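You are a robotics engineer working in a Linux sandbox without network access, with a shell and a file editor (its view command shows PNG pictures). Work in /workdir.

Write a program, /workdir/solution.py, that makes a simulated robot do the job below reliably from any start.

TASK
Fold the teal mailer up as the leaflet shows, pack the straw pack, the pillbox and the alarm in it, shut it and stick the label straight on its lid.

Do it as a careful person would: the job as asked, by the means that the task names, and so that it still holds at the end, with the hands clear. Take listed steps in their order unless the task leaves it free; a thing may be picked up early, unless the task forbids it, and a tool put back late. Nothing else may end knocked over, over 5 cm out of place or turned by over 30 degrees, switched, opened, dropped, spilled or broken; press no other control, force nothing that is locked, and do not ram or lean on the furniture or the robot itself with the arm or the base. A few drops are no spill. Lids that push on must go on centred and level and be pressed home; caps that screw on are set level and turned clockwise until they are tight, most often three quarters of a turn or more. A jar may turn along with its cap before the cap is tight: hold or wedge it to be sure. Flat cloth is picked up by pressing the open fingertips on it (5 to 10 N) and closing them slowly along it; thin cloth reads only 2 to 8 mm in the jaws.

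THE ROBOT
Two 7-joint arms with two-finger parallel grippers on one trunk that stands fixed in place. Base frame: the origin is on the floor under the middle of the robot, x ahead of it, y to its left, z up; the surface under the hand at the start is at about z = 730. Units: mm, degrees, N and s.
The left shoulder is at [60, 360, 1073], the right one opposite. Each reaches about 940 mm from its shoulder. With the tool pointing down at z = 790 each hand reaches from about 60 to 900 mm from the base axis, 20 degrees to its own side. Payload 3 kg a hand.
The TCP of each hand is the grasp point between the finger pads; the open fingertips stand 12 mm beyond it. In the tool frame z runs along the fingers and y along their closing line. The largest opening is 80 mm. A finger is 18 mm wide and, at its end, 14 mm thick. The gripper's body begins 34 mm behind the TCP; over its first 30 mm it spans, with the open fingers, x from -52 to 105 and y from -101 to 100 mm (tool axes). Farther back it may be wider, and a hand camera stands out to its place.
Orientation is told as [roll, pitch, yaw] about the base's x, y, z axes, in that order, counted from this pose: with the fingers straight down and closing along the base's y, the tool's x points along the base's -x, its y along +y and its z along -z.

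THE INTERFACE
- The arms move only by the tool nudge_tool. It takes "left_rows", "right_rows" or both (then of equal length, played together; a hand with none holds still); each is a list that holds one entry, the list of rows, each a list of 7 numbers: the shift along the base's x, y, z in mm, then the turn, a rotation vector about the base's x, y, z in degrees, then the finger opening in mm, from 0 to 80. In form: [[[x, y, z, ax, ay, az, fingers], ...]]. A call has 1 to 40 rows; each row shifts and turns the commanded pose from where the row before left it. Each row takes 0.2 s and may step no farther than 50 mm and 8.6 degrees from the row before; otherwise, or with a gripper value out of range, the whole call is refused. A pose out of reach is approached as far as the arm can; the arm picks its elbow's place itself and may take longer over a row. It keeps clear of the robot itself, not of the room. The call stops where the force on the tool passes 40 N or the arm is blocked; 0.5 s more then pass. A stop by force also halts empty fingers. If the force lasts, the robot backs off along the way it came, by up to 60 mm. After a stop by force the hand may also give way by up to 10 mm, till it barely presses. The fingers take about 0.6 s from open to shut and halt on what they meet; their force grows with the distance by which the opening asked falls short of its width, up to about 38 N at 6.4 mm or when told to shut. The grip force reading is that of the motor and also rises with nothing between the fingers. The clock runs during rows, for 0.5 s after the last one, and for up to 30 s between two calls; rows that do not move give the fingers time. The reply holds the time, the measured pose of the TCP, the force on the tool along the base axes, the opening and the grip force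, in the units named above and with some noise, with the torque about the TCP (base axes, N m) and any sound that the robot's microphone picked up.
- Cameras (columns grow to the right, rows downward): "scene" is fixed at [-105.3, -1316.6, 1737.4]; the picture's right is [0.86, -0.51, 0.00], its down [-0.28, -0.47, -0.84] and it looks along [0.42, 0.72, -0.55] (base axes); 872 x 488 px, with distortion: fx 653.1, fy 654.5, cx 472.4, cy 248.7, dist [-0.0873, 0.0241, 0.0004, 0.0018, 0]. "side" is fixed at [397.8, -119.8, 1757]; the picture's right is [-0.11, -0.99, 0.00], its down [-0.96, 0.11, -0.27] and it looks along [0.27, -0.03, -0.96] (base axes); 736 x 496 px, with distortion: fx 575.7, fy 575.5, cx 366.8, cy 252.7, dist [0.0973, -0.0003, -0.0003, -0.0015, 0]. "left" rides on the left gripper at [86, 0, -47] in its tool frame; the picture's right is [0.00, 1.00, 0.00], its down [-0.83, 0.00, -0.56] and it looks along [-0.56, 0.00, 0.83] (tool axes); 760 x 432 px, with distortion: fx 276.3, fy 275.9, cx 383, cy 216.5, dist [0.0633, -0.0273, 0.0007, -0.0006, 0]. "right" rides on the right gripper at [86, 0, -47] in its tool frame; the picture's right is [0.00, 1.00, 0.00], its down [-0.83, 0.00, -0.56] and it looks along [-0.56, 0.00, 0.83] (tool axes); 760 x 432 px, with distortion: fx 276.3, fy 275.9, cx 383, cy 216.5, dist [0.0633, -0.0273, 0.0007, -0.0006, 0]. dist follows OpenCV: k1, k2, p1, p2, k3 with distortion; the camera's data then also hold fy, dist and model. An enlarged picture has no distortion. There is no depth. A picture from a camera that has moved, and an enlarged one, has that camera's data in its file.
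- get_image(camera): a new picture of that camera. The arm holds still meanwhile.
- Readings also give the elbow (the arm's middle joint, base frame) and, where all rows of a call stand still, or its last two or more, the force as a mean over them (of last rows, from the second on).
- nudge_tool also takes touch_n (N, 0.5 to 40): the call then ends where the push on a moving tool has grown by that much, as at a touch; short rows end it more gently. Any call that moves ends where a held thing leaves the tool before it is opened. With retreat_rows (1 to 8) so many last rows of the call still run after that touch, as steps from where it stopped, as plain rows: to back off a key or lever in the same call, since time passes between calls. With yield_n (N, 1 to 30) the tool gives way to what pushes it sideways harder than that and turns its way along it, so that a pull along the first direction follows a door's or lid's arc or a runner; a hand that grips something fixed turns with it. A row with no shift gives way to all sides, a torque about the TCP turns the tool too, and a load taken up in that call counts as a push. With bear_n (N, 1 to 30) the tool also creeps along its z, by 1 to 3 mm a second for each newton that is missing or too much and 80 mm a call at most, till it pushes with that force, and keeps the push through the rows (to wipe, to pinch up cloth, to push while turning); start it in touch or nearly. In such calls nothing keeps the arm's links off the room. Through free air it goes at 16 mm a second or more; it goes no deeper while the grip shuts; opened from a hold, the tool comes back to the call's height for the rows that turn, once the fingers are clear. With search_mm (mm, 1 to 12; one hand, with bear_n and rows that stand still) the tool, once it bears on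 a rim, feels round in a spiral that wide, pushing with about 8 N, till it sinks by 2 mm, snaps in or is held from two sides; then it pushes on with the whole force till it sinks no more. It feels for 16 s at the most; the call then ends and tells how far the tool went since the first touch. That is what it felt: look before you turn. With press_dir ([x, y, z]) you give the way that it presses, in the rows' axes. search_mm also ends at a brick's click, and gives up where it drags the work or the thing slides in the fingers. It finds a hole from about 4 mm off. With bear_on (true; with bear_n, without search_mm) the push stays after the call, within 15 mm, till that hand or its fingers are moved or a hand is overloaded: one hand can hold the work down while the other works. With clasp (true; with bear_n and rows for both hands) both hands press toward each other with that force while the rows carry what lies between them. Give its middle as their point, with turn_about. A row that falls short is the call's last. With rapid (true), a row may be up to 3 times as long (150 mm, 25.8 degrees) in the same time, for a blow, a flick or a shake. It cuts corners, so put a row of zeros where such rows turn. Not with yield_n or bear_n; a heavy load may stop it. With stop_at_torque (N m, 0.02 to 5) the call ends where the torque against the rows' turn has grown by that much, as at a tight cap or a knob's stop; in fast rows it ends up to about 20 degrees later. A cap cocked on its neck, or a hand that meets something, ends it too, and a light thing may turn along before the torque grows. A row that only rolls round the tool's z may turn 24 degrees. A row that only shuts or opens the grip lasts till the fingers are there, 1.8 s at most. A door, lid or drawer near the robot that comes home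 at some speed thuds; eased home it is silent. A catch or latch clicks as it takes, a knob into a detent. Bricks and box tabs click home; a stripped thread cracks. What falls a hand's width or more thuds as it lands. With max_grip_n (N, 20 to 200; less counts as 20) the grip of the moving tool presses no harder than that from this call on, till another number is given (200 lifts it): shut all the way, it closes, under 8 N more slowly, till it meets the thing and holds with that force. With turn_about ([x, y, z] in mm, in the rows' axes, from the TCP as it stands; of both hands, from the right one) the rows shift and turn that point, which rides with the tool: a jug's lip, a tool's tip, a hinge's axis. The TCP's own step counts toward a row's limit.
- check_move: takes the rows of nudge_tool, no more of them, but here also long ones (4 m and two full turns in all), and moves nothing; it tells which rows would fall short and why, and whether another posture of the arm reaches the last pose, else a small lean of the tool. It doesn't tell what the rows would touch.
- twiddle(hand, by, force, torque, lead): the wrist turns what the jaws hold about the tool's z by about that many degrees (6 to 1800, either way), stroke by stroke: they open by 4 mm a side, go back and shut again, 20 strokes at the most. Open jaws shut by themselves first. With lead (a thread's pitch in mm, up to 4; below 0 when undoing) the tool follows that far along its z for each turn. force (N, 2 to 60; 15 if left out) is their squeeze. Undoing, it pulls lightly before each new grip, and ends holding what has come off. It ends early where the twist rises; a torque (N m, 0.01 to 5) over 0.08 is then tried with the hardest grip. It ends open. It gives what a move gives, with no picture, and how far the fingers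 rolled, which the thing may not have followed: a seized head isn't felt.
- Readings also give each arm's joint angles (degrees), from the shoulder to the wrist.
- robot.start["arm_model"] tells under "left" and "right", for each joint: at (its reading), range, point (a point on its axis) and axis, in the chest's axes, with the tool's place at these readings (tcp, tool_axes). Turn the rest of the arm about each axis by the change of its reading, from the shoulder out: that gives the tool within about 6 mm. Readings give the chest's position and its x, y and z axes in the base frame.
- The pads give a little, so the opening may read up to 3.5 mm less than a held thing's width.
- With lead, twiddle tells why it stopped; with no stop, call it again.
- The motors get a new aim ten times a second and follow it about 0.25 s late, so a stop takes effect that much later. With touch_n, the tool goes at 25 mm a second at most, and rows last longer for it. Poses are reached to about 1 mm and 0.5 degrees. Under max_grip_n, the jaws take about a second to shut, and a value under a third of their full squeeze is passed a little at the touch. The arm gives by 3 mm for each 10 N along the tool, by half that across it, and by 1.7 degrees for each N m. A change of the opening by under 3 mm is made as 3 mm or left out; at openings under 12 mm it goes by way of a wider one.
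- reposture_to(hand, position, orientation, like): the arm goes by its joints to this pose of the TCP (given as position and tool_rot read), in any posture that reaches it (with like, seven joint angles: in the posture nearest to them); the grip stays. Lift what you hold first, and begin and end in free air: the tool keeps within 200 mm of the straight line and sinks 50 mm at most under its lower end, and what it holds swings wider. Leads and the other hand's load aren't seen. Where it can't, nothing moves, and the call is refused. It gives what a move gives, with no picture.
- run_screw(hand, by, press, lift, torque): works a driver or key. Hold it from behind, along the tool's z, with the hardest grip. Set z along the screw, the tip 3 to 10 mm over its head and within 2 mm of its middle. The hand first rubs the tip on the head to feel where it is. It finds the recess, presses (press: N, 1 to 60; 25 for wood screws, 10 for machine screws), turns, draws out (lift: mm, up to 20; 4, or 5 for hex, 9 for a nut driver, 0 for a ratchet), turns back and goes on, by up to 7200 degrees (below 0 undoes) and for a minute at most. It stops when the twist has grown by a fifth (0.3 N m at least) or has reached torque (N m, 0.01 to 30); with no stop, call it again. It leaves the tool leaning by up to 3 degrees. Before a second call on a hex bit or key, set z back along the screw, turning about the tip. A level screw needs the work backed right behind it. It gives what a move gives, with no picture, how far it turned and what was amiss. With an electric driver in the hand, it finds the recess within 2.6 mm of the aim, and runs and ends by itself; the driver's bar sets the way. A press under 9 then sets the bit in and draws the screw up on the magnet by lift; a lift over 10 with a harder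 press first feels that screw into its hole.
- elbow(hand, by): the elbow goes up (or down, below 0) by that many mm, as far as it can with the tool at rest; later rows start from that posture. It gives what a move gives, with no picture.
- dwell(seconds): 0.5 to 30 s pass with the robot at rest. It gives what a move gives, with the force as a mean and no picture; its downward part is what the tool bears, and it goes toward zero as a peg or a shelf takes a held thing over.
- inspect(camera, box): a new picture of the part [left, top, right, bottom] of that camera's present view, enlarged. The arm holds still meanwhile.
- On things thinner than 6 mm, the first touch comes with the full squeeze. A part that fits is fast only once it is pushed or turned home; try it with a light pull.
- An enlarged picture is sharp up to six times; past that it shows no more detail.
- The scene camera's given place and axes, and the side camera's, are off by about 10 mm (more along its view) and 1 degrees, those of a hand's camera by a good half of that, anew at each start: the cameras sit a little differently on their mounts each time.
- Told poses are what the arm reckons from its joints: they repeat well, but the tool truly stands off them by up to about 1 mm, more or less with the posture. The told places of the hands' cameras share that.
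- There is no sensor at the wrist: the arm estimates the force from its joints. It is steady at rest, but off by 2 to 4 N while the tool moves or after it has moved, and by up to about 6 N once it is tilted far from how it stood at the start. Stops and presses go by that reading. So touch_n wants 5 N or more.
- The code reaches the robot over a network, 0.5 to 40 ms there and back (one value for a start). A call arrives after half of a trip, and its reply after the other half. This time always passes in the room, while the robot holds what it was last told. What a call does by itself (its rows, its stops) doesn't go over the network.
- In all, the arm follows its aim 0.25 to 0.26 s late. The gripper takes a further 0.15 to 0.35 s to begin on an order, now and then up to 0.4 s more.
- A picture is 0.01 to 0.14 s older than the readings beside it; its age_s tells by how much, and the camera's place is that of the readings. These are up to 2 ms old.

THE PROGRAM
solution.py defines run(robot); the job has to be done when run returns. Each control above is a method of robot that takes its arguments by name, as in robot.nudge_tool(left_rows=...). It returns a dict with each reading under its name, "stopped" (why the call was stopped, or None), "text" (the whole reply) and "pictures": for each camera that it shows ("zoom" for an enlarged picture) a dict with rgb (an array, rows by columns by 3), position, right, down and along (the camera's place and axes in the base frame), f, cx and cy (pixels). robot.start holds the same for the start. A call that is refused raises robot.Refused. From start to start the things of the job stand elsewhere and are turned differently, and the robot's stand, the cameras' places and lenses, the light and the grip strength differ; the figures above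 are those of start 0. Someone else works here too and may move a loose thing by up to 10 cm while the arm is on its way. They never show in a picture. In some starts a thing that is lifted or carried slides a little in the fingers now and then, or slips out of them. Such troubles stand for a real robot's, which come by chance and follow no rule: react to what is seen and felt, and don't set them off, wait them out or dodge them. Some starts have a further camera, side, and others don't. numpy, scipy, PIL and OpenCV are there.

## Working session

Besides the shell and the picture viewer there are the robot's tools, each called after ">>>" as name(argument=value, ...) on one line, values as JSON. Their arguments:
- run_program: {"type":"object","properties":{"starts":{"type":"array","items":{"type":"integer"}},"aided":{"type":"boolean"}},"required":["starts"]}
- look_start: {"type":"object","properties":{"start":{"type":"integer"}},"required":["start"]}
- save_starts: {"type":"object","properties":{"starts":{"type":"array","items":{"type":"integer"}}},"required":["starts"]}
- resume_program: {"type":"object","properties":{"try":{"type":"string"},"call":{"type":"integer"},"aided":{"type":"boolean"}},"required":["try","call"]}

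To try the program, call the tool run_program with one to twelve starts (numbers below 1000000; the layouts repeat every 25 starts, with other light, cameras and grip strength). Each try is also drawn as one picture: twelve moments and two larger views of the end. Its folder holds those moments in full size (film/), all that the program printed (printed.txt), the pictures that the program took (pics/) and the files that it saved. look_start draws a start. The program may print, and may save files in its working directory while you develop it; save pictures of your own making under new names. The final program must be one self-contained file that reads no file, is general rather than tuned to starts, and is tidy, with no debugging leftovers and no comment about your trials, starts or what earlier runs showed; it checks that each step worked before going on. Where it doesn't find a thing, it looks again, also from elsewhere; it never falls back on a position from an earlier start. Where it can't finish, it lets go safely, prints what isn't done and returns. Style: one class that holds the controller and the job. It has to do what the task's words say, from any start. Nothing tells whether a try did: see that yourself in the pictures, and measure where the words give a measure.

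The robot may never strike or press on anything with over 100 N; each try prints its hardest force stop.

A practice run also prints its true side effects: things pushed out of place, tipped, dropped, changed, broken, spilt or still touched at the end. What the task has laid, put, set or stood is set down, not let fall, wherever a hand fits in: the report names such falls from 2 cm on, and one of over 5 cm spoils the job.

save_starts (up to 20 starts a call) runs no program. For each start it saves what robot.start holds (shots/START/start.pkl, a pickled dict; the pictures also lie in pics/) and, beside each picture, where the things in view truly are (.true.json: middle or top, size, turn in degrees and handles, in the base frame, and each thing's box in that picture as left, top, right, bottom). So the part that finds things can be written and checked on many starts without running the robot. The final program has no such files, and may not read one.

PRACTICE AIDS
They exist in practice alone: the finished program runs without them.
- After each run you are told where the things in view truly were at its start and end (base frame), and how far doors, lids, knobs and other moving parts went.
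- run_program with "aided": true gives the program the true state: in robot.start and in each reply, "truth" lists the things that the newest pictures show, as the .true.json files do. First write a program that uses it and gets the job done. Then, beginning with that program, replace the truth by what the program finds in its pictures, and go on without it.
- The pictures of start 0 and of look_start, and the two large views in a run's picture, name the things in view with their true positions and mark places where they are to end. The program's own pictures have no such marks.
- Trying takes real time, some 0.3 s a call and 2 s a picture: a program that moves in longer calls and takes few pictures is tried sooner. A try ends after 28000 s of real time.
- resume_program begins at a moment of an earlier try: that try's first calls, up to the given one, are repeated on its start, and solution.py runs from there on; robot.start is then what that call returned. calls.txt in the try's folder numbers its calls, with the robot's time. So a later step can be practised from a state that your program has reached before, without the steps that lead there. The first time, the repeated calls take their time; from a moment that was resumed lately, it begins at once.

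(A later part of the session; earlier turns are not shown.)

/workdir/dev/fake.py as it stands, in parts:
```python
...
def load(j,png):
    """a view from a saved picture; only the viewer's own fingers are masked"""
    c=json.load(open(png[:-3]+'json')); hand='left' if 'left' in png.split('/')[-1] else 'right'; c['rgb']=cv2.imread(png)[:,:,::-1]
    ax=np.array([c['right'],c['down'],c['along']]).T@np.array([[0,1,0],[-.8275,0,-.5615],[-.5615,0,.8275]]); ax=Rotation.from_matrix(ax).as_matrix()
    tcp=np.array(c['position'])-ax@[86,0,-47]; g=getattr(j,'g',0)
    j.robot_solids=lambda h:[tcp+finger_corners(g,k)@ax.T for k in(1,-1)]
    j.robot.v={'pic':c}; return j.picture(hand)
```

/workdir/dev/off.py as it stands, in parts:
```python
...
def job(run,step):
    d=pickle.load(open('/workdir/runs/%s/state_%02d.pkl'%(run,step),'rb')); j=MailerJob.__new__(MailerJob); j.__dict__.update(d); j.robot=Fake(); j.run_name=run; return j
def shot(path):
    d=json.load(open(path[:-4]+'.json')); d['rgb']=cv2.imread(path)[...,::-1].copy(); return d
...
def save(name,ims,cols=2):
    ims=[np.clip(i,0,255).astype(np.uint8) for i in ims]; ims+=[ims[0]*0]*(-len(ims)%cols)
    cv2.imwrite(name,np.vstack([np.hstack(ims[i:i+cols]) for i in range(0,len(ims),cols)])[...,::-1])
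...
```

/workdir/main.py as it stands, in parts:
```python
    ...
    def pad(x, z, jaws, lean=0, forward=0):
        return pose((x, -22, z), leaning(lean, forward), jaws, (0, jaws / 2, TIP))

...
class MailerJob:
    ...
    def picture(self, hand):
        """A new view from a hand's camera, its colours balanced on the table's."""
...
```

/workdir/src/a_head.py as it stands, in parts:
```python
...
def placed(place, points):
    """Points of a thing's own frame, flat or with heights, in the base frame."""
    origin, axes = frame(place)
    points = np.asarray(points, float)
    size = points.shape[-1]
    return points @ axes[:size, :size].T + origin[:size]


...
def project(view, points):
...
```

```bash
cd /workdir; cat > dev/L.sh <<'EOF'
#!/bin/bash
# L.sh run from to  : log lines between STEP from and STEP to
sed -n "/^STEP $2 /,/^STEP $3 /p" /workdir/runs/$1/log.txt | cut -c1-${W:-175} | sed 's/  */ /g; s/\[ /[/g; s/ \]/]/g'
EOF
chmod +x dev/L.sh; dev/L.sh 069_start7 2 9 | grep -v "  z "; echo ======; dev/L.sh 069_start1 2 9 | head -90
```

```text
STEP 2 raise the front wall call 57 t 108.6
 push [450.6 -75.4 -93.9] -> [402. -60. -90.]
 felt {'left': np.float64(0.1), 'right': np.float64(-0.1)} [1.9, 7.0]
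 z [2.6 1.7] [-0.4 0.9 -0.1]
 z [1.6 1.1] [-0.4 0.9 -0.1]
 pushed c66 l[-153 -73 3] e[0 1 1] F[-1 1 0] g0/23 r[154 75 3] e[1 1 0] F[-2 2 2] g0/24 [0.1 7.5 -1.5] 
 look c71 t131 [408.6 -60.7 -91.4] err [-0.8 0.9 -0.1] share 1.00 cpu 1
 posture right [24 1 -13 130 17 47 -90] -> [-18 1 29 130 16 47 -89] miss 43
 feel c79 r F[1 1 8] [-0.8 0.9 -0.1] 
 bear c80 r F[3 -4 25] [-0.8 0.9 -0.1] 
 approach c82 l[-58 -88 20] e[0 0 -1] F[-1 0 0] g80/0 r F[2 -4 26] [-0.8 0.9 -0.1] 
 touch c83 l[-58 -74 6] e[0 -1 -1] F[-1 1 0] g80/0 r F[3 -3 24] [-0.8 0.9 -0.1] 
 lift c84 l[-58 -37 53] e[-1 0 0] F[-2 -2 1] g30/2 r F[1 3 24] [-1.9 6.9 -2.] fw 81 
 bend c85 l[-58 5 31] e[0 -1 3] F[-3 -4 10] g30/2 r F[1 3 25] [-1.9 6.9 -2.] rfe -10 fw 140 lfe -10 
 leave c87 l[-59 -52 100] e[-1 0 -1] F[-1 0 0] g30/0 r F[1 4 24] [-1.9 6.9 -2.] fw 84 
 look c92 t189 [414.9 -59.4 -93.1] err [-0.5 0.6 -0.3] share 0.99 *fw 84/84 cpu 1
STEP 3 raise the back wall call 92 t 188.8
 pinch c98 r F[-3 4 2] [-0.4 -0.4 -0.3] 
 approach c100 l[-129 213 133] e[-1 0 0] F[-1 0 0] g80/0 r F[-3 2 2] [-0.4 -0.4 -0.3] 
 enter c102 l[-83 172 115] e[-1 0 -1] F[-1 1 0] g80/0 r F[0 2 1] [14. -0.8 0.6] fw 75 
 pinch c103 l[-83 172 115] e[-1 0 -1] F[-1 1 0] g3/31 r F[-1 2 1] [16.3 -0.4 -0.1] 
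 bend c105 l[-105 40 80] e[-1 5 7] F[-4 7 17] g3/31 r F[1 -1 4] [0.1 -2.4 0.3] lbe -8 bw 142 l -96 
 right c107 l[-105 73 116] e[-1 0 0] F[0 1 2] g3/31 r F[-1 2 0] [-0.4 -0.4 -0.3] lbe -10 l 24 bw 68 
 ease c109 l[-105 75 118] e[-1 1 0] F[-2 2 3] g3/31 r F[-1 0 0] [-0.3 -0.9 -0.1] lbe -10 l -9 bw 83 
 leave c112 r F[-1 2 0] [-0.4 -0.4 -0.3] bw 83 l -7 lbe -10 
 feel c114 r F[-2 1 0] [-0.4 -0.6 -0.1] l -6 lbe -10 
 look c120 t269 [413.7 -57.9 -93.2] err [1.1 0.4 0.2] share 0.87 fw 82/83 *bw 83/82 *l -8/-6 rbe 0/-10 lbe 0/-10 cpu 1
STEP 4 fold in the right back ear call 120 t 269.1
 pinch c124 l[-41 -52 37] e[-1 1 0] F[-1 0 -1] g3/31 [1.1 0.7 0.1] fw 87 lbe -10 
 look c131 t288 [539.2 -1.4 -90.2] err [0.6 -0.2 0.2] share 0.87 fw 84/84 bw 81/80 l -6/-5 rbe 0/-10 lbe 0/-10 cpu 1
 feel c139 l F[-1 1 4] [0.7 1.4 0.] lbe -10 
 bear c140 l F[-2 -4 20] [1. 1.2 -0.2] lbe -10 
 approach c142 l F[-2 -4 20] r[127 31 29] e[-1 -1 -1] F[-2 4 2] g72/0 [0.6 1.3 -0.1] rbe -7 lbe -10 
 bend c143 l F[-3 -4 20] r[36 33 36] e[0 -1 0] F[-4 3 0] g34/0 [0.6 -0.7 -0.8] rbe 151 bw 69 lbe -10 
 leave c145 l F[-3 -3 20] r[71 17 105] e[0 -1 0] F[-2 2 1] g34/0 [0.8 0.3 -0.7] lbe -10 rbe 89 bw 69 
 look c151 t335 [539.1 -2.5 -90.6] err [-0.5 -0.1 -0.4] share 0.91 fw 84/84 bw 69/69 l -3/-3 *rbe 91/89 lbe 0/-10 cpu 1
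STEP 5 fold in the right front ear call 151 t 335.3
 feel c156 l F[-1 -1 5] [-0. 0.5 -0.1] lbe -10 
 bear c157 l F[-2 -6 21] [-0. 0.5 -0.1] lbe -10 
 approach c159 l F[-2 -6 21] r[101 -85 27] e[0 -1 0] F[-2 1 2] g0/24 [0.1 0.4 -0.2] lbe -10 
 bend c160 l F[-1 -3 20] r[73 -30 29] e[1 0 1] F[-1 2 1] g0/24 [0. 1.4 0.1] rfe 154 lbe -10 fw 77 
 leave c162 l F[0 -2 19] r[118 -25 101] e[0 0 0] F[-2 1 -1] g0/24 [-0.5 0.9 0.] lbe -10 rfe 92 
 look c168 t380 [540.1 -2.4 -90.5] err [-0.4 -0.1 -0.5] share 0.91 fw 76/76 bw 68/69 l -3/-3 *rfe 91/92 rbe 91/89 lbe 0/-10 cpu 1
STEP 6 fold in the left back ear call 168 t 380.1
 feel c178 r F[-2 -1 9] [-0.5 0.4 -0.5] 
 bear c179 r F[-1 -5 19] [-0.5 0.4 -0.5] 
 approach c181 l[-132 36 35] e[-5 4 5] F[-14 8 7] g73/4 r F[4 -6 20] [2.6 -0.6 0.2] lbe -33 
 bend c182 l[-36 33 36] e[0 -1 0] F[-1 0 0] g34/0 r F[4 -1 20] [4.1 7.4 -2.3] bw 86 lbe 22 
 leave c184 l[-70 16 105] e[1 -2 0] F[-2 0 0] g34/0 r F[3 -1 21] [3.6 6.9 -1.5] lbe 21 
 look c190 t432 [546.6 -6.5 -92.3] err [-0.5 0.4 0.3] share 0.63 fw 76/76 bw 84/86 l -1/-3 rfe 92/91 rbe 92/89 *lbe 88/21 cpu 1
STEP 7 fold in the left front ear call 190 t 431.8
 feel c195 r F[-2 0 7] [-0.6 -0.1 0.1] 
 bear c196 r F[-1 -4 20] [-0.6 -0.1 0.1] 
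 approach c198 l[-101 -84 27] e[0 -1 0] F[-1 -2 2] g0/22 r F[-2 -3 19] [-0.4 0.2 -0.1] 
 bend c199 l[-72 -31 30] e[0 -1 1] F[-3 1 0] g0/23 r F[-3 -1 19] [-0.7 1.8 -0.5] lfe 156 lbe 21 
 leave c201 l[-116 -26 102] e[1 -1 1] F[-2 1 -2] g0/23 r F[-3 0 18] [-0.6 1.9 -0.4] lfe 93 lbe 21 
 look c207 t477 [547.7 -6.3 -92.5] err [-0.3 0.2 -0.5] share 0.92 fw 76/76 bw 85/86 l -3/-3 rfe 92/91 rbe 92/89 *lfe 114/93 lbe 88/21 cpu 1
STEP 8 roll the right side over call 207 t 476.6
 pinch c216 l F[-1 0 1] [-0.9 0.6 0.1] lfe 92 fw 84 lbe 21 
 approach c218 l F[0 -1 1] r[248 -15 27] e[0 0 1] F[-3 3 2] g0/24 [-0.8 0.7 0.2] lfe 92 fw 84 lbe 21 bw 81 
 wedge c220 l F[-2 0 0] r[221 -15 10] e[0 0 0] F[-2 2 0] g0/24 [-2.3 0.2 0.] lfe 92 fw 85 low 5 lbe 21 bw 80 
 lift c222 l F[-2 0 6] r[157 -22 93] e[1 0 1] F[-2 2 0] g0/24 [-1.5 1.3 0.6] riw 7 lfe 92 fw 90 rwt 8 row 58 lbe 21 
 over c223 l F[-2 -1 8] r[91 -20 56] e[0 0 2] F[-2 4 4] g80/0 [-1.4 0.7 0.4] rwt 68 row 90 lfe 92 riw 20 fw 91 lbe 21 
 feel c224 l F[-1 0 6] r[91 -21 56] e[0 0 2] F[-2 3 4] g80/0 [-1.4 0.7 0.4] rwt 68 row 90 lfe 92 riw 20 fw 91 lbe 21 
 down c228 r[83 -22 30] e[1 0 1] F[-2 5 3] g44/1 [8.6 1.2 1.5] riw 56 row 90 rwt 80 fw 84 lfe 92 
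 feel c229 r[90 -22 27] e[1 0 2] F[-1 2 5] g9/16 [-0.5 2.8 0.3] riw 110 row 90 rwt 70 fw 84 
 SOUND call 230 heard: click
 bear c230 r[89 -21 19] e[0 0 0] F[0 -2 29] g9/16 [-1.8 2.5 0.6] row 90 riw 90 rwt 90 fw 88 
 bear c232 r[88 -21 19] e[0 0 0] F[2 -3 29] g20/0 [-1.8 2.5 0.6] riw 87 row 90 rwt 92 fw 88 
 leave c234 r[191 -41 119] e[1 -1 -11] F[-3 1 0] g36/0 [-1.6 2.6 0.4] rwt 92 row 90 riw 88 fw 88 
 look c238 t544 [550.5 -4.5 -91.8] err [0.5 0.5 -0.2] share 0.90 fw 89/88 bw 88/88 l -2/-2 rfe 91/89 rbe 92/89 *row 88/90 *rwt 90/92 *riw 90/88 lfe 113/92 lbe 88/21 cpu 1
STEP 9 roll the left side over call 238 t 544.1
======
STEP 2 raise the front wall call 16 t 45.3
 push [586.3 12.2 -77.2] -> [450. 0. -90.]
 felt {'left': np.float64(-0.4), 'right': np.float64(0.3)} [5.6, 4.3]
 z [2.4 2.4] [1.1 0.1 0.]
 z [1.2 1.2] [1.1 0.1 0.]
 z [1.7 0.9] [-0. 7. -1.6]
 z [1.6 1.7] [0.4 6.4 -1.5]
 pushed c28 l[-153 -74 1] e[0 0 -1] F[-1 1 0] g0/18 r[153 73 3] e[0 0 1] F[-1 -1 0] g0/15 [0.5 6.5 -1.5] 
 look c33 t77 [456. 0.9 -91.6] err [1.4 0.5 0.] share 1.00 cpu 1
 feel c41 r F[0 -3 7] [1.4 0.6 -0.] 
 bear c42 r F[3 -6 22] [0.8 0.6 0.5] 
 approach c44 l[-59 -88 20] e[-1 -1 -1] F[0 0 1] g80/0 r F[3 -5 25] [0.9 0.8 0.4] 
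 touch c45 l[-59 -74 5] e[-1 -1 -1] F[0 -2 1] g80/0 r F[4 -6 25] [0.8 1. 0.4] 
 lift c46 l[-59 -38 52] e[0 -1 -1] F[1 -4 3] g30/1 r F[4 0 23] [0.2 6.8 -1.4] fw 82 
 bend c47 l[-58 6 31] e[0 -1 3] F[0 -4 12] g31/2 r F[4 0 23] [0.3 6.8 -1.5] rfe -12 lfe -12 fw 142 
 leave c49 l[-59 -52 99] e[-1 0 -2] F[-1 0 0] g30/0 r F[4 0 23] [0.2 6.8 -1.4] rfe -6 lfe -6 fw 85 
 look c54 t133 [462.2 1.4 -93.] err [0.8 0.9 -0.1] share 0.90 *fw 85/85 rfe 0/-6 lfe 0/-6 cpu 1
STEP 3 raise the back wall call 54 t 132.6
 pinch c58 r F[0 1 0] [0.7 -0.6 0.2] lfe -6 rfe -6 
 approach c60 l[-128 213 134] e[1 -1 0] F[0 2 0] g80/0 r F[0 0 0] [0.7 -0.6 0.2] lfe -6 rfe -6 
 enter c62 l[-82 172 116] e[0 0 0] F[0 1 -1] g80/0 r F[2 1 0] [15.5 -0.4 0.5] fw 75 lfe -6 rfe -6 
 pinch c63 l[-82 171 115] e[0 0 0] F[0 1 -1] g3/22 r F[1 1 0] [18.1 0.1 0.4] lfe -6 rfe -6 
 bend c65 l[-104 40 79] e[0 5 6] F[-3 9 19] g3/22 r F[2 -4 1] [0.6 -2.5 0.5] lbe -8 bw 142 lfe -6 l -97 
 right c67 l[-103 73 117] e[1 0 0] F[-1 1 4] g3/22 r F[-1 3 2] [0.8 -0.6 0.2] lfe -6 lbe -10 l 24 bw 67 rfe -6 
 ease c69 l[-103 74 119] e[1 1 0] F[-2 1 3] g3/22 r F[1 -1 1] [0.8 -1.5 -0.1] lfe -6 lbe -10 l -9 bw 82 rfe -6 
 leave c72 r F[-1 0 1] [0.4 -0.6 0.3] lfe -6 bw 82 rfe -6 l -6 lbe -10 
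 feel c74 r F[0 0 0] [0.4 -0.6 0.3] lfe -6 rfe -6 l -6 lbe -10 
 look c80 t211 [461. 2.4 -92.6] err [1.4 0. -0.4] share 0.78 fw 83/83 *bw 82/81 *l -7/-6 rfe 0/-6 rbe 0/-10 lfe 0/-6 lbe 0/-10 cpu 1
STEP 4 fold in the right back ear call 80 t 210.9
 pinch c86 r[39 -53 38] e[-1 1 1] F[0 0 1] g3/22 [1.6 0.5 -0.1] rfe -6 rbe -10 lfe -6 
 look c93 t234 [540.4 -60. -89.9] err [1. 0.6 -0.1] share 0.78 fw 85/85 bw 79/79 l -5/-5 rfe 0/-6 rbe 0/-10 lfe 0/-6 lbe 0/-10 cpu 1
 feel c102 l F[-1 1 3] [1.1 0. 0.1] lfe -6 lbe -10 
 bear c103 l F[-2 -5 20] [1.1 0. 0.1] lfe -6 lbe -10 
 approach c105 l F[-1 -4 19] r[128 32 30] e[0 0 0] F[2 0 2] g72/0 [1. 0.6 -0.1] rbe -7 lfe -6 lbe -10 
 bend c106 l F[-2 -2 19] r[36 33 36] e[0 0 0] F[1 -2 0] g34/0 [1.3 -1.1 -0.7] rbe 151 bw 68 lfe -6 lbe -10 
 leave c108 l F[-2 -1 19] r[71 17 104] e[0 0 -1] F[0 -1 2] g34/0 [1.5 -1. -0.5] lfe -6 lbe -10 rbe 90 rfe -6 bw 68 
 look c114 t286 [539. -60.6 -90.4] err [0.4 1. 0.4] share 0.81 fw 85/85 bw 67/68 l -3/-4 rfe 0/-6 *rbe 92/90 lfe 0/-6 lbe 0/-10 cpu 1
STEP 5 fold in the right front ear call 114 t 286.1
 feel c119 l F[-1 1 2] [0.8 0.4 -0.] lfe -6 lbe -10 
 bear c120 l F[-2 -5 20] [0.8 0.4 -0.] lfe -6 lbe -10 
 approach c122 l F[-1 -4 20] r[100 -84 27] e[-1 -1 0] F[0 -1 1] g0/17 [0.8 0.5 0.1] rfe -6 lfe -6 lbe -10 
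 bend c123 l F[-16 1 21] r[80 -28 31] e[8 2 2] F[26 -3 8] g0/17 [-20.1 -5.7 -4.8] rfe 96 lfe -6 lbe -10 
 leave c125 l F[-7 3 21] r[117 -25 102] e[-1 0 1] F[1 -1 1] g0/17 [-17.6 0.3 -2.4] lfe -6 lbe -10 rfe 56 
 look c131 t332 [539.6 -43.3 -93.9] err [0.6 0.4 -0.1] share 0.86 fw 86/92 bw 68/68 l -3/-4 *rfe 90/56 rbe 93/90 lfe 0/-5 lbe 0/-10 cpu 1
STEP 6 fold in the left back ear call 131 t 331.8
 feel c139 r F[3 -1 5] [0.3 0.9 0.] rfe 56 
 bear c140 r F[3 -6 19] [0.3 0.9 0.] rfe 56 
 approach c142 l[-132 37 34] e[-5 5 4] F[-11 4 7] g73/3 r F[5 0 20] [2.2 -0.5 0.4] lbe -34 rfe 56 
 bend c143 l[-36 34 36] e[0 0 0] F[0 -1 0] g34/0 r F[7 -2 21] [3.4 7.4 -2.2] rfe 56 bw 86 lbe 23 
 leave c145 l[-70 18 105] e[0 0 0] F[-1 0 0] g34/0 r F[4 -2 18] [3.2 7.6 -2.1] rfe 56 lbe 23 lfe -5 
 look c151 t380 [545.9 -47. -96.1] err [-0. 0.1 0.1] share 0.83 fw 84/83 bw 84/86 l -2/-3 rfe 90/56 rbe 93/90 lfe 0/-5 *lbe 90/23 cpu 1
STEP 7 fold in the left front ear call 151 t 380.5
 feel c158 r F[1 -3 9] [-0.3 0. -0.] rfe 56 
 bear c159 r F[1 -6 20] [0. -0.1 0.2] rfe 56 
 approach c161 l[-101 -84 27] e[0 0 0] F[0 0 0] g0/17 r F[2 -6 21] [0.1 0.1 0.] lfe -5 rfe 56 
 bend c162 l[-72 -31 29] e[0 0 1] F[-2 0 0] g0/17 r F[1 -4 18] [-0.3 1.4 -0.4] lfe 153 rfe 56 fw 77 lbe 23 
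 leave c164 l[-117 -25 102] e[0 -1 1] F[0 1 -1] g0/18 r F[0 -2 19] [-0.2 1.5 -0.3] rfe 56 lfe 91 lbe 23 
 look c170 t429 [547.3 -46.7 -96.4] err [0.3 -0.3 0.4] share 0.85 fw 77/77 bw 84/85 l -2/-3 rfe 90/56 rbe 92/90 *lfe 91/91 lbe 90/23 cpu 1
STEP 8 roll the right side over call 170 t 428.6
 pinch c180 l F[0 0 1] [-0.3 1.2 0.1] fw 84 lbe 23 rfe 56 
 approach c182 l F[-1 0 2] r[249 -15 27] e[0 0 0] F[0 -1 1] g0/17 [-0.3 1.1 0.5] fw 84 lbe 23 
 wedge c184 l F[-1 0 0] r[222 -15 10] e[1 0 0] F[2 -1 1] g0/17 [-1.5 0.5 0.1] fw 85 low 5 lbe 23 rfe 56 
 lift c186 l F[0 0 6] r[157 -21 92] e[1 1 1] F[1 -1 0] g0/17 [-0. 1.7 0.2] fw 91 rfe 56 rwt 22 lbe 23 
 over c187 l F[2 0 6] r[91 -20 55] e[1 0 1] F[2 0 2] g80/0 [-0.4 1.7 0.2] rfe 56 fw 91 rwt 22 lbe 23 
 feel c188 l F[1 -1 6] r[91 -20 55] e[1 0 1] F[1 -1 2] g80/0 [-0.4 1.7 0.2] rfe 56 fw 91 rwt 22 lbe 23 
 down c192 r[82 -22 29] e[1 0 0] F[2 -1 0] g44/0 [-14.3 1.6 -3.1] rfe 56 rwt 22 fw 85 bw 80 
 feel c193 r[89 -21 26] e[0 1 1] F[-1 -1 0] g8/2 [-18.5 -1.9 -3.8] rfe 63 rwt 22 fw 84 bw 80 
 bear c194 r[88 -20 4] e[0 0 0] F[4 -1 29] g8/0 [-22.3 -9.4 -4.4] rfe 60 rwt 22 fw 93 bw 78 
 bear c196 r[88 -19 3] e[0 0 0] F[5 -4 29] g21/0 [-22.4 -9.2 -4.1] rfe 55 rwt 22 fw 86 bw 77 
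 feel c197 r[89 -22 15] e[0 0 -10] F[-1 0 1] g9/0 [-24.3 -9.6 -4.4] rfe 55 rwt 22 fw 85 bw 77 
 bear c198 r[89 -22 3] e[0 0 0] F[7 -6 31] g9/0 [-25.2 -10.7 -4.4] rfe 54 rwt 22 fw 87 bw 77 
 bear c200 r[89 -22 3] e[0 0 0] F[7 -5 28] g22/0 [-24.5 -10.5 -4.6] rfe 54 rwt 22 fw 85 bw 77 
 feel c201 r[89 -22 15] e[0 0 -10] F[1 -1 -1] g7/0 [-25.8 -10.8 -5.] rfe 54 rwt 22 fw 85 bw 77 
 STOP call 202 stopped in row 4 (right hand): the force on the tool passed its limit at 40 N (the readings are from after the stop); the commande
 bear c203 r[89 -22 3] e[0 0 0] F[8 -7 30] g7/0 [-26.2 -10.6 -4.9] rfe 54 rwt 22 fw 85 bw 77 
 bear c205 r[90 -22 3] e[0 0 0] F[5 -6 27] g22/0 [-24.9 -9.7 -5.] rfe 54 rwt 22 fw 85 bw 77 
 feel c206 r[89 -22 16] e[0 0 -9] F[0 0 0] g9/0 [-25.9 -9.8 -5.] rfe 53 rwt 22 fw 85 bw 77 
 bear c207 r[89 -22 3] e[0 0 0] F[7 -6 27] g9/1 [-25.9 -9.8 -5.] rfe 53 rwt 22 fw 85 bw 77 
 bear c209 r[89 -22 3] e[0 0 0] F[6 -8 30] g22/0 [-24.6 -9.7 -4.9] rfe 53 rwt 22 fw 85 bw 77 
 leave c211 r[190 -40 120] e[0 0 -10] F[0 1 0] g36/0 [-22.7 -9.9 -4.6] rwt 22 rfe 53 lbe 23 
 look c215 t534 [539.7 -22.7 -101.] err [0.2 0.4 0.] share 0.79 fw 86/85 bw 76/77 l -1/-2 rfe 90/53 rbe 94/90 *row 7/-0 *rwt -69/22 *riw 80/-1 lfe 92/90 lbe 90/23 cpu 1
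 pinch c222 l[-40 -53 39] e[0 0 2] F[1 0 1] g3/22 [-0.1 1.4 -0.1] lbe 23 rfe 53 rbe 90 
 look c229 t556 [540.9 -59.1 -90.] err [0.9 0.1 -0.] share 0.85 fw 86/85 bw 76/76 l -2/-2 rfe 90/53 rbe 95/90 row 9/-0 rwt -66/22 riw 72/-1 lfe 93/90 lbe 89/23 cpu 1
 pinch c236 l F[1 0 1] [1. 1.5 0.1] lbe 23 rfe 53 
 approach c238 l F[1 0 1] r[249 -16 26] e[0 -1 0] F[0 1 2] g0/15 [0.9 1.4 -0.] riw -1 rwt 22 lbe 23 row 0 rfe 53 
 wedge c240 l F[0 0 0] r[222 -15 9] e[0 0 -1] F[2 -1 2] g0/15 [0.4 0.4 0.1] riw -1 rwt 22 low 5 row 0 lbe 23 rfe 53 
 lift c242 l F[0 0 7] r[157 -21 92] e[1 0 1] F[0 0 0] g0/15 [1.5 1.6 0.3] fw 91 rfe 53 riw -1 rwt 23 row 0 lbe 23 rbe 90 
 over c243 l F[0 -1 8] r[91 -20 54] e[1 0 0] F[0 1 0] g80/0 [1.5 1.6 0.3] rfe 53 fw 91 rbe 90 row 0 rwt 23 riw -1 lbe 23 
 feel c244 l F[0 0 7] r[91 -20 54] e[1 0 0] F[0 1 0] g80/0 [1.5 1.6 0.3] rfe 53 fw 91 rbe 90 row 0 rwt 23 riw -1 lbe 23 
 down c248 r[82 -22 29] e[0 0 0] F[0 -1 0] g44/0 [-14.1 0.8 -4.3] rfe 56 row 0 rbe 90 rwt 23 riw -1 
```

```bash
cd /workdir; W=150 dev/L.sh 069_start12 0 3 | grep -v "STOP\|find" | head -60; ls runs/069_start1/pics | grep png | tr '\n' ' ' | cut -c1-700
```

```text
STEP 1 make room call 13 t 14.5
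 plan edge 380.0 532.0 leaflet [886. -60. -89.] blank [661.8 -107.3 46.9] wall [450. -20. -90.] tray [520 60 -90] lid [480 0 -90]
 look c16 t43 [662.1 -107.6 46.9] err [-0.6 1.5 0.] share 0.99 cpu 1
 feel c23 l[134 347 7] e[-1 0 -1] F[1 0 0] g54/0 [-0.5 1.7 0.1] 
 feel c25 l[135 347 19] e[0 0 -1] F[0 0 -1] g34/33 [-0.5 1.7 0.1] 
 park straw pack [500.5 228. 155.] -> [670. 432. 90.]
 feel c27 l[399 362 14] e[0 -1 -1] F[0 0 -1] g34/33 [-0.5 1.6 0.1] 
 feel c28 l[399 362 7] e[-1 -1 -1] F[0 -1 0] g34/33 [-0.5 1.6 0.1] 
 look c33 t74 [662.1 -106.5 47.] err [-1.4 0.8 -0.] share 0.93 cpu 1
STEP 2 raise the front wall call 33 t 74.2
 push [662.1 -106.5 47.] -> [490. -40. 47.]
 felt {'left': np.float64(0.2), 'right': np.float64(-0.4)} [5.2, 3.9]
 z [2. 2.3] [-1.4 0.9 -0.]
 z [1.3 1.4] [-1.4 0.9 -0.]
 z [1.7 1.4] [-0.4 -5.3 -1.3]
 z [1.1 1.7] [-0.4 -4.5 -1.5]
 z [1.2 1.3] [-0.4 -4.7 -1.3]
 pushed c45 l[152 74 2] e[-1 1 0] F[-1 -1 1] g0/26 r[-154 -72 2] e[-1 1 -1] F[0 -1 0] g0/26 [-0.4 -4.4 -1.4] 
 look c50 t104 [493.8 -43. 45.6] err [-0.8 0.4 0.1] share 0.87 cpu 1
 push [493.8 -43. 45.6] -> [450. -20. -90.]
 posture right [29 2 -16 130 17 47 -88] -> [-13 2 26 130 15 46 -87] miss 18
 felt {'left': np.float64(-0.0), 'right': np.float64(-0.2)} [5.4, 5.7]
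 z [1.9 1.9] [-0.8 0.3 0.1]
 z [1.7 1.5] [-0.8 0.3 0.1]
 z [1.1 1.2] [-2.3 0.7 0.8]
 z [1.3 0.9] [-2.4 0.1 1.]
 z [1.3 1.2] [-2.1 0. 0.7]
 pushed c66 l[153 73 2] e[0 0 0] F[0 -1 0] g0/24 r[-153 -73 2] e[0 1 0] F[1 0 -1] g0/26 [-2.1 0. 0.5] 
 look c71 t142 [474.7 -33.1 -9.8] err [-1.2 -0.2 0.3] share 0.92 cpu 1
 push [474.7 -33.1 -9.8] -> [450. -20. -90.]
 felt {'left': np.float64(-2.6), 'right': np.float64(-0.3)} [1.4, 2.3]
 z [1.5 2.6] [-1.4 -0.1 -0.1]
 z [1.2 2.] [-1.4 -0.1 -0.1]
 z [1.1 1.6] [0.3 0.7 2.]
 INTERRUPTED stopped in row 6 (left hand): the force on the tool changed by as much as was asked; the commanded p ['push_blank:1796', 'move:1047']
 at c83 l[-146 80 -1] e[0 0 0] F[-2 0 0] g0/26 r[144 -80 1] e[0 0 0] F[2 -1 0] g0/26 [-3.5 -1.5 -3.1] 
 look c88 t168 [467.5 -29.9 -28.] err [-1. -0.9 -0.] share 0.95 cpu 1
 push [467.5 -29.9 -28.] -> [450. -20. -90.]
 felt {'left': np.float64(-3.0), 'right': np.float64(-0.3)} [0.3, 6.7]
 z [1. 2.1] [-1. -0.8 -0.]
 z [0.6 1.4] [-1. -0.8 -0.]
 INTERRUPTED stopped in row 4 (left hand): the force on the tool changed by as much as was asked; the commanded p ['push_blank:1796', 'move:1047']
 at c97 l[-147 71 -2] e[0 0 0] F[0 -2 -1] g0/25 r[143 -75 1] e[0 0 0] F[1 2 0] g0/26 [-3.2 -3.5 -1.9] 
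 look c102 t189 [464.9 -31.7 -30.] err [-1.3 -0.5 0.] share 0.96 cpu 1
 push [464.9 -31.7 -30.] -> [450. -20. -90.]
 felt {'left': np.float64(-3.2), 'right': np.float64(0.7)} [1.6, 7.1]
 z [1.4 2.2] [-1.4 -0.6 -0.]
 z [1.5 1.5] [-1.4 -0.6 -0.]
 INTERRUPTED stopped in row 3 (left hand): the force on the tool changed by as much as was asked; the commanded p ['push_blank:1796', 'move:1047']
 at c111 l[-149 69 -2] e[0 0 0] F[-1 0 0] g0/25 r[145 -74 2] e[0 0 0] F[2 0 -1] g0/25 [-2.7 -1.2 -0.5] 
 look c116 t210 [464.1 -31.5 -30.7] err [-1.3 -1. -0.] share 0.94 cpu 1
 push [464.1 -31.5 -30.7] -> [450. -20. -90.]
 felt {'left': np.float64(-1.8), 'right': np.float64(0.9)} [1.1, 9.1]
 z [2.2 1.8] [-1.2 -1. 0.]
 z [1.1 1.4] [-1.2 -1. 0.]
 INTERRUPTED stopped in row 3 (left hand): the force on the tool changed by as much as was asked; the commanded p ['push_blank:1796', 'move:1047']
 at c125 l[-150 69 -1] e[0 0 0] F[-1 -1 0] g0/26 r[145 -73 3] e[0 0 0] F[1 1 -2] g0/26 [-3.1 -1.3 -0.3] 
 look c130 t232 [462.7 -31. -31.3] err [-1.3 -1.1 0.] share 0.93 cpu 1
 push [462.7 -31. -31.3] -> [450. -20. -90.]
 felt {'left': np.float64(-2.9), 'right': np.float64(0.9)} [1.7, 9.1]
000_left.png 000_right.png 000_scene.png 000_side.png 003_left.png 004_right.png 007_left.png 008_right.png 011_left.png 012_right.png 014_left.png 015_right.png 018_left.png 019_right.png 040_left.png 041_right.png 068_left.png 069_right.png 100_left.png 101_right.png 115_left.png 116_right.png 139_left.png 140_right.png 159_left.png 160_right.png 181_left.png 182_right.png 202_left.png 203_right.png 251_left.png 252_right.png 266_left.png 267_right.png 307_left.png 308_right.png 321_left.png 322_right.png 365_left.png 366_right.png 380_left.png 381_right.png 391_left.png 392_right.png 435_left.png 436_right.png 
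```

```bash
cd /workdir; W=150 dev/L.sh 069_start8 4 99 | grep "STEP\|look\|held\|label\|packed\|INTER\|find\|click\|STOP"
```

```text
STEP 4 fold in the right back ear call 79 t 208.1
 look c91 t225 [543.9 -0. -90.] err [-0. 0.1 0.] share 0.79 fw 85/84 bw 80/80 l -5/-5 rfe 0/-5 rbe 0/-10 lfe 0/-5 lbe 0/-10 cpu 1
 look c110 t272 [543.2 0.2 -90.5] err [0.2 -0.2 -0.5] share 0.83 fw 85/84 bw 68/68 l -3/-4 rfe 0/-5 *rbe 95/89 lfe 0/-5 lbe 0/-10 cpu 1
STEP 5 fold in the right front ear call 110 t 271.7
 look c128 t319 [544.1 0.3 -90.4] err [0.3 -0.1 0.4] share 0.86 fw 78/78 bw 67/68 l -3/-4 *rfe 92/92 rbe 95/89 lfe 0/-5 lbe 0/-10 cpu 1
STEP 6 fold in the left back ear call 128 t 319.0
 look c146 t362 [557.5 -0.5 -94.2] err [-0.4 -0.5 0.2] share 0.91 fw 78/78 bw 81/82 l -2/-2 rfe 93/92 rbe 94/89 lfe 0/-5 *lbe 89/73 cpu 1
STEP 7 fold in the left front ear call 146 t 362.4
 find pillbox 1 [679.8 227.8 170.5] err [1.8 -0.2 -0.5]
 find pillbox 1 [680. 228. 170.] err [2. 0. -1.]
 look c167 t398 [557. -1.3 -94.1] err [-1.3 -0.1 0.1] share 0.90 fw 78/78 bw 81/82 l -2/-2 rfe 93/92 rbe 94/89 lfe 0/-5 lbe 89/73 cpu 1
 look c186 t446 [558.6 -1. -94.5] err [0. -0.6 0.5] share 0.94 fw 77/77 bw 81/82 l -2/-2 rfe 93/92 rbe 95/89 *lfe 101/92 lbe 89/73 cpu 1
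STEP 8 roll the right side over call 186 t 445.6
 SOUND call 210 heard: click
 look c218 t516 [562.8 0.6 -94.2] err [0.7 -0.8 0.2] share 0.94 fw 88/88 bw 88/88 l -2/-2 rfe 93/89 rbe 95/89 *row 89/90 *rwt 90/91 *riw 90/88 l
STEP 9 roll the left side over call 218 t 515.5
 SOUND call 242 heard: click
 look c250 t584 [565.7 -0.7 -94.1] err [0.2 0.3 0.1] share 0.93 fw 91/90 bw 89/89 l -1/-2 lfe 100/89 lbe 88/89 *low 89/90 *lwt 90/92 *liw 90/87 cpu
STEP 10 fold the tuck flap call 250 t 583.9
 look c265 t607 [500.6 59.3 -90.1] err [-0.7 -0.1 -0.2] share 0.87 fw 91/90 bw 89/90 l -1/-2 cpu 1
 look c286 t658 [500.3 59.8 -90.1] err [-0.2 -0.3 0.1] share 0.95 fw 91/91 bw 90/90 *l -62/-62 *tf 71/70 cpu 1
STEP 11 fold the right wing call 286 t 657.7
 look c305 t705 [502.7 60.5 -89.7] err [0. -0.2 0.] share 0.96 fw 90/90 bw 90/90 *l -61/-61 tf 70/70 *rlw 97/95 cpu 1
STEP 12 fold the left wing call 305 t 705.0
 look c323 t750 [502.9 60.3 -90.1] err [-0.2 -0.4 -0.2] share 0.94 fw 90/90 bw 89/90 *l -59/-61 tf 70/70 rlw 97/95 *llw 96/94 cpu 1
STEP 13 pack the straw pack call 323 t 750.2
 find straw pack 1 [844.2 366.8 16.8] err [1.2 -0.2 -0.2]
 find straw pack 1 [843.2 365.8 17.] err [0.2 -1.2 0.]
 held straw pack [-1.5 1.9 -2.] (array([-0.9, 0.8, 11.5]), array([0. , 0. , 12.3]), 89.0, 10)
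 STOP call 337 stopped in row 7 (left hand): the force on the tool changed by as much as was asked; the commanded pose now lies on the row's line
 look c343 t784 [501.5 60.3 -89.6] err [-0.2 0.5 -0.4] share 0.94 fw 91/90 bw 89/90 l -60/-61 tf 71/70 rlw 97/95 llw 96/94 cpu 1
 packed straw pack True (array([-0.6, 5.5, 11.]), np.float64(-0.4302457770490946), 0)
STEP 14 pack the pillbox call 343 t 784.1
 find pillbox 1 [598. 438. 90.] err [0. -2. -1.]
 find pillbox 1 [598. 438.5 91.5] err [0. -1.5 0.5]
 held pillbox [-5.2 6. -1.5] (array([1.1, 0.6, 11.8]), array([0. , 0. , 12.3]), -90.0, 10)
 look c363 t814 [501.9 60. -89.8] err [-0.5 0.1 -0.2] share 0.91 fw 90/90 bw 89/90 l -58/-61 tf 70/70 rlw 97/95 llw 96/94 cpu 1
 packed pillbox True (array([-6. , 3.1, 27.]), np.float64(-0.16791117084093798), 0)
STEP 15 pack the alarm call 363 t 814.5
 find alarm 1 [683. 306. 149.] err [1. -1. 1.]
 find alarm 1 [683. 307.5 150.] err [1. 0.5 2.]
 STOP call 373 stopped in row 4 (left hand): the held thing left the tool; the commanded pose is now the measured one
 INTERRUPTED the item slipped out of the fingers ['in_place:1854', 'pack:1749', 'check_hold:1708']
 look c378 t838 [502. 60.5 -89.9] err [-0. 0. -0.1] share 0.95 fw 90/90 bw 89/90 l -59/-61 tf 70/70 rlw 97/95 llw 96/94 cpu 1
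 packed alarm False (array([-248.1, 180.6, 7.]), np.float64(41.86474370601235), 0)
 find alarm 1 [680. 308. 127.] err [-2. -1. -5.]
 find alarm 1 [683.2 308. 131.] err [1.2 -1. -1.]
 held alarm [-9.4 4.5 4.] (array([1.9, 0.4, 11.8]), array([0. , 0. , 12.8]), 90.0, 6)
 look c398 t869 [502. 60.4 -89.9] err [-0.1 -0. -0.1] share 0.94 fw 90/90 bw 89/90 l -59/-61 tf 69/70 rlw 97/95 llw 96/94 cpu 1
 packed alarm True (array([-11.6, 3. , 42.]), np.float64(-0.09896453025731944), 0)
STEP 16 raise the lid call 398 t 869.4
 look c415 t908 [502.3 58.9 -89.9] err [-0.1 -0.3 -0.1] share 0.82 fw 91/90 bw 89/91 *l 12/8 tf 67/70 riw 90/86 rlw 99/95 llw 97/94 cpu 1
STEP 17 shut the lid call 415 t 908.1
 STOP call 426 stopped in row 5 (left hand): the held thing left the tool; the commanded pose is now the measured one
 look c445 t975 [503.2 58.5 -89.9] err [0. -0.7 0.2] share 0.97 fw 90/89 bw 90/91 *l 127/92 *tf 88/88 riw 90/85 rlw 98/94 llw 96/94 cpu 1
STEP 18 stick the label on call 445 t 975.3
 find label 1 [738. -353. -72.] err [0. 0. 0.]
 held label [1.5 3.4 -0.5] (array([-0.3, 2. , 40.3]), array([0. , 2.3, 30.6]), -89.0, 43)
 look c467 t1026 [503.2 57.7 -89.8] err [-0.3 -0.6 0.1] share 0.96 fw 90/89 bw 90/91 *l 124/92 *tf 90/88 riw 90/86 rlw 97/94 llw 95/94 cpu 1
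 label [3.2 2. -0.6] (array([19.7, 2.8, 64.]), np.float64(-0.1893974685819444), 2, [792.0, 796.0])
STEP 19 smooth the label down call 467 t 1025.8
 look c502 t1072 [504.2 57.4 -89.6] err [0.9 0.3 -0.1] share 0.87 fw 90/89 bw 90/91 *l 90/92 *tf 92/88 riw 90/86 rlw 97/94 llw 95/93 cpu 1
 label [3.2 0. 1.5] (array([20.4, 2.6, 64.]), np.float64(-0.43005896948830014), 3, [792.0, 796.0])
```

```bash
cd /workdir/dev; cat >> off.py <<'EOF'
def records(run):
    f=open('/workdir/runs/%s/views.pkl'%run,'rb'); out=[]
    while True:
        try: out.append(pickle.load(f))
        except EOFError: break
    pics=sorted(p for p in glob.glob('/workdir/runs/%s/pics/*.png'%run) if not p.split('/')[-1].startswith('000') and p.endswith(('left.png','right.png')))
    eyes=[(p,np.array(json.load(open(p[:-4]+'.json'))['position'])) for p in pics]; k=0
    for r in out:
        while np.abs(eyes[k][1]-r['eye']).max()>.06: k+=1
        r['path']=eyes[k][0]; k+=1
    return out
def view(j,r):
    for k in('mounts','gains','place','fold','leaflet','stack','things','edge','reading'): setattr(j,k,pickle.loads(pickle.dumps(r[k])))
    j.robot.shot=shot(r['path']); return j.picture(r['hand'])
def true_fold(r): return {n[12:]:t['now'] for n,t in r['truth'].items() if 'now' in t and n.startswith('teal mailer ')}
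def crop(im,v,place,size=260,scale=2):
    c=project(v,placed(place,[[0,10,30]]))[0].astype(int); im=np.pad(im,((size,size),(size,size),(0,0))); h=size//2
    return cv2.resize(im[c[1]+size-h:c[1]+size+h,c[0]+size-h:c[0]+size+h],None,fx=scale,fy=scale,interpolation=cv2.INTER_CUBIC)
EOF
cat > t_x.py <<'EOF'
from off import *
ims=[]
for run,calls in(('069_start1',(130,131,169,170)),('069_start8',(185,186))):
    j=job(run,4); R=records(run)
    for r in R:
        if r['call'] in calls: v=view(j,r); ims.append(crop((v['rgb']*1.5).clip(0,255).astype('u1'),v,j.place,240,2.1))
save('/tmp/a.png',ims[::2]+ims[1::2],3)
EOF
python t_x.py
```

```text
(no output)
```

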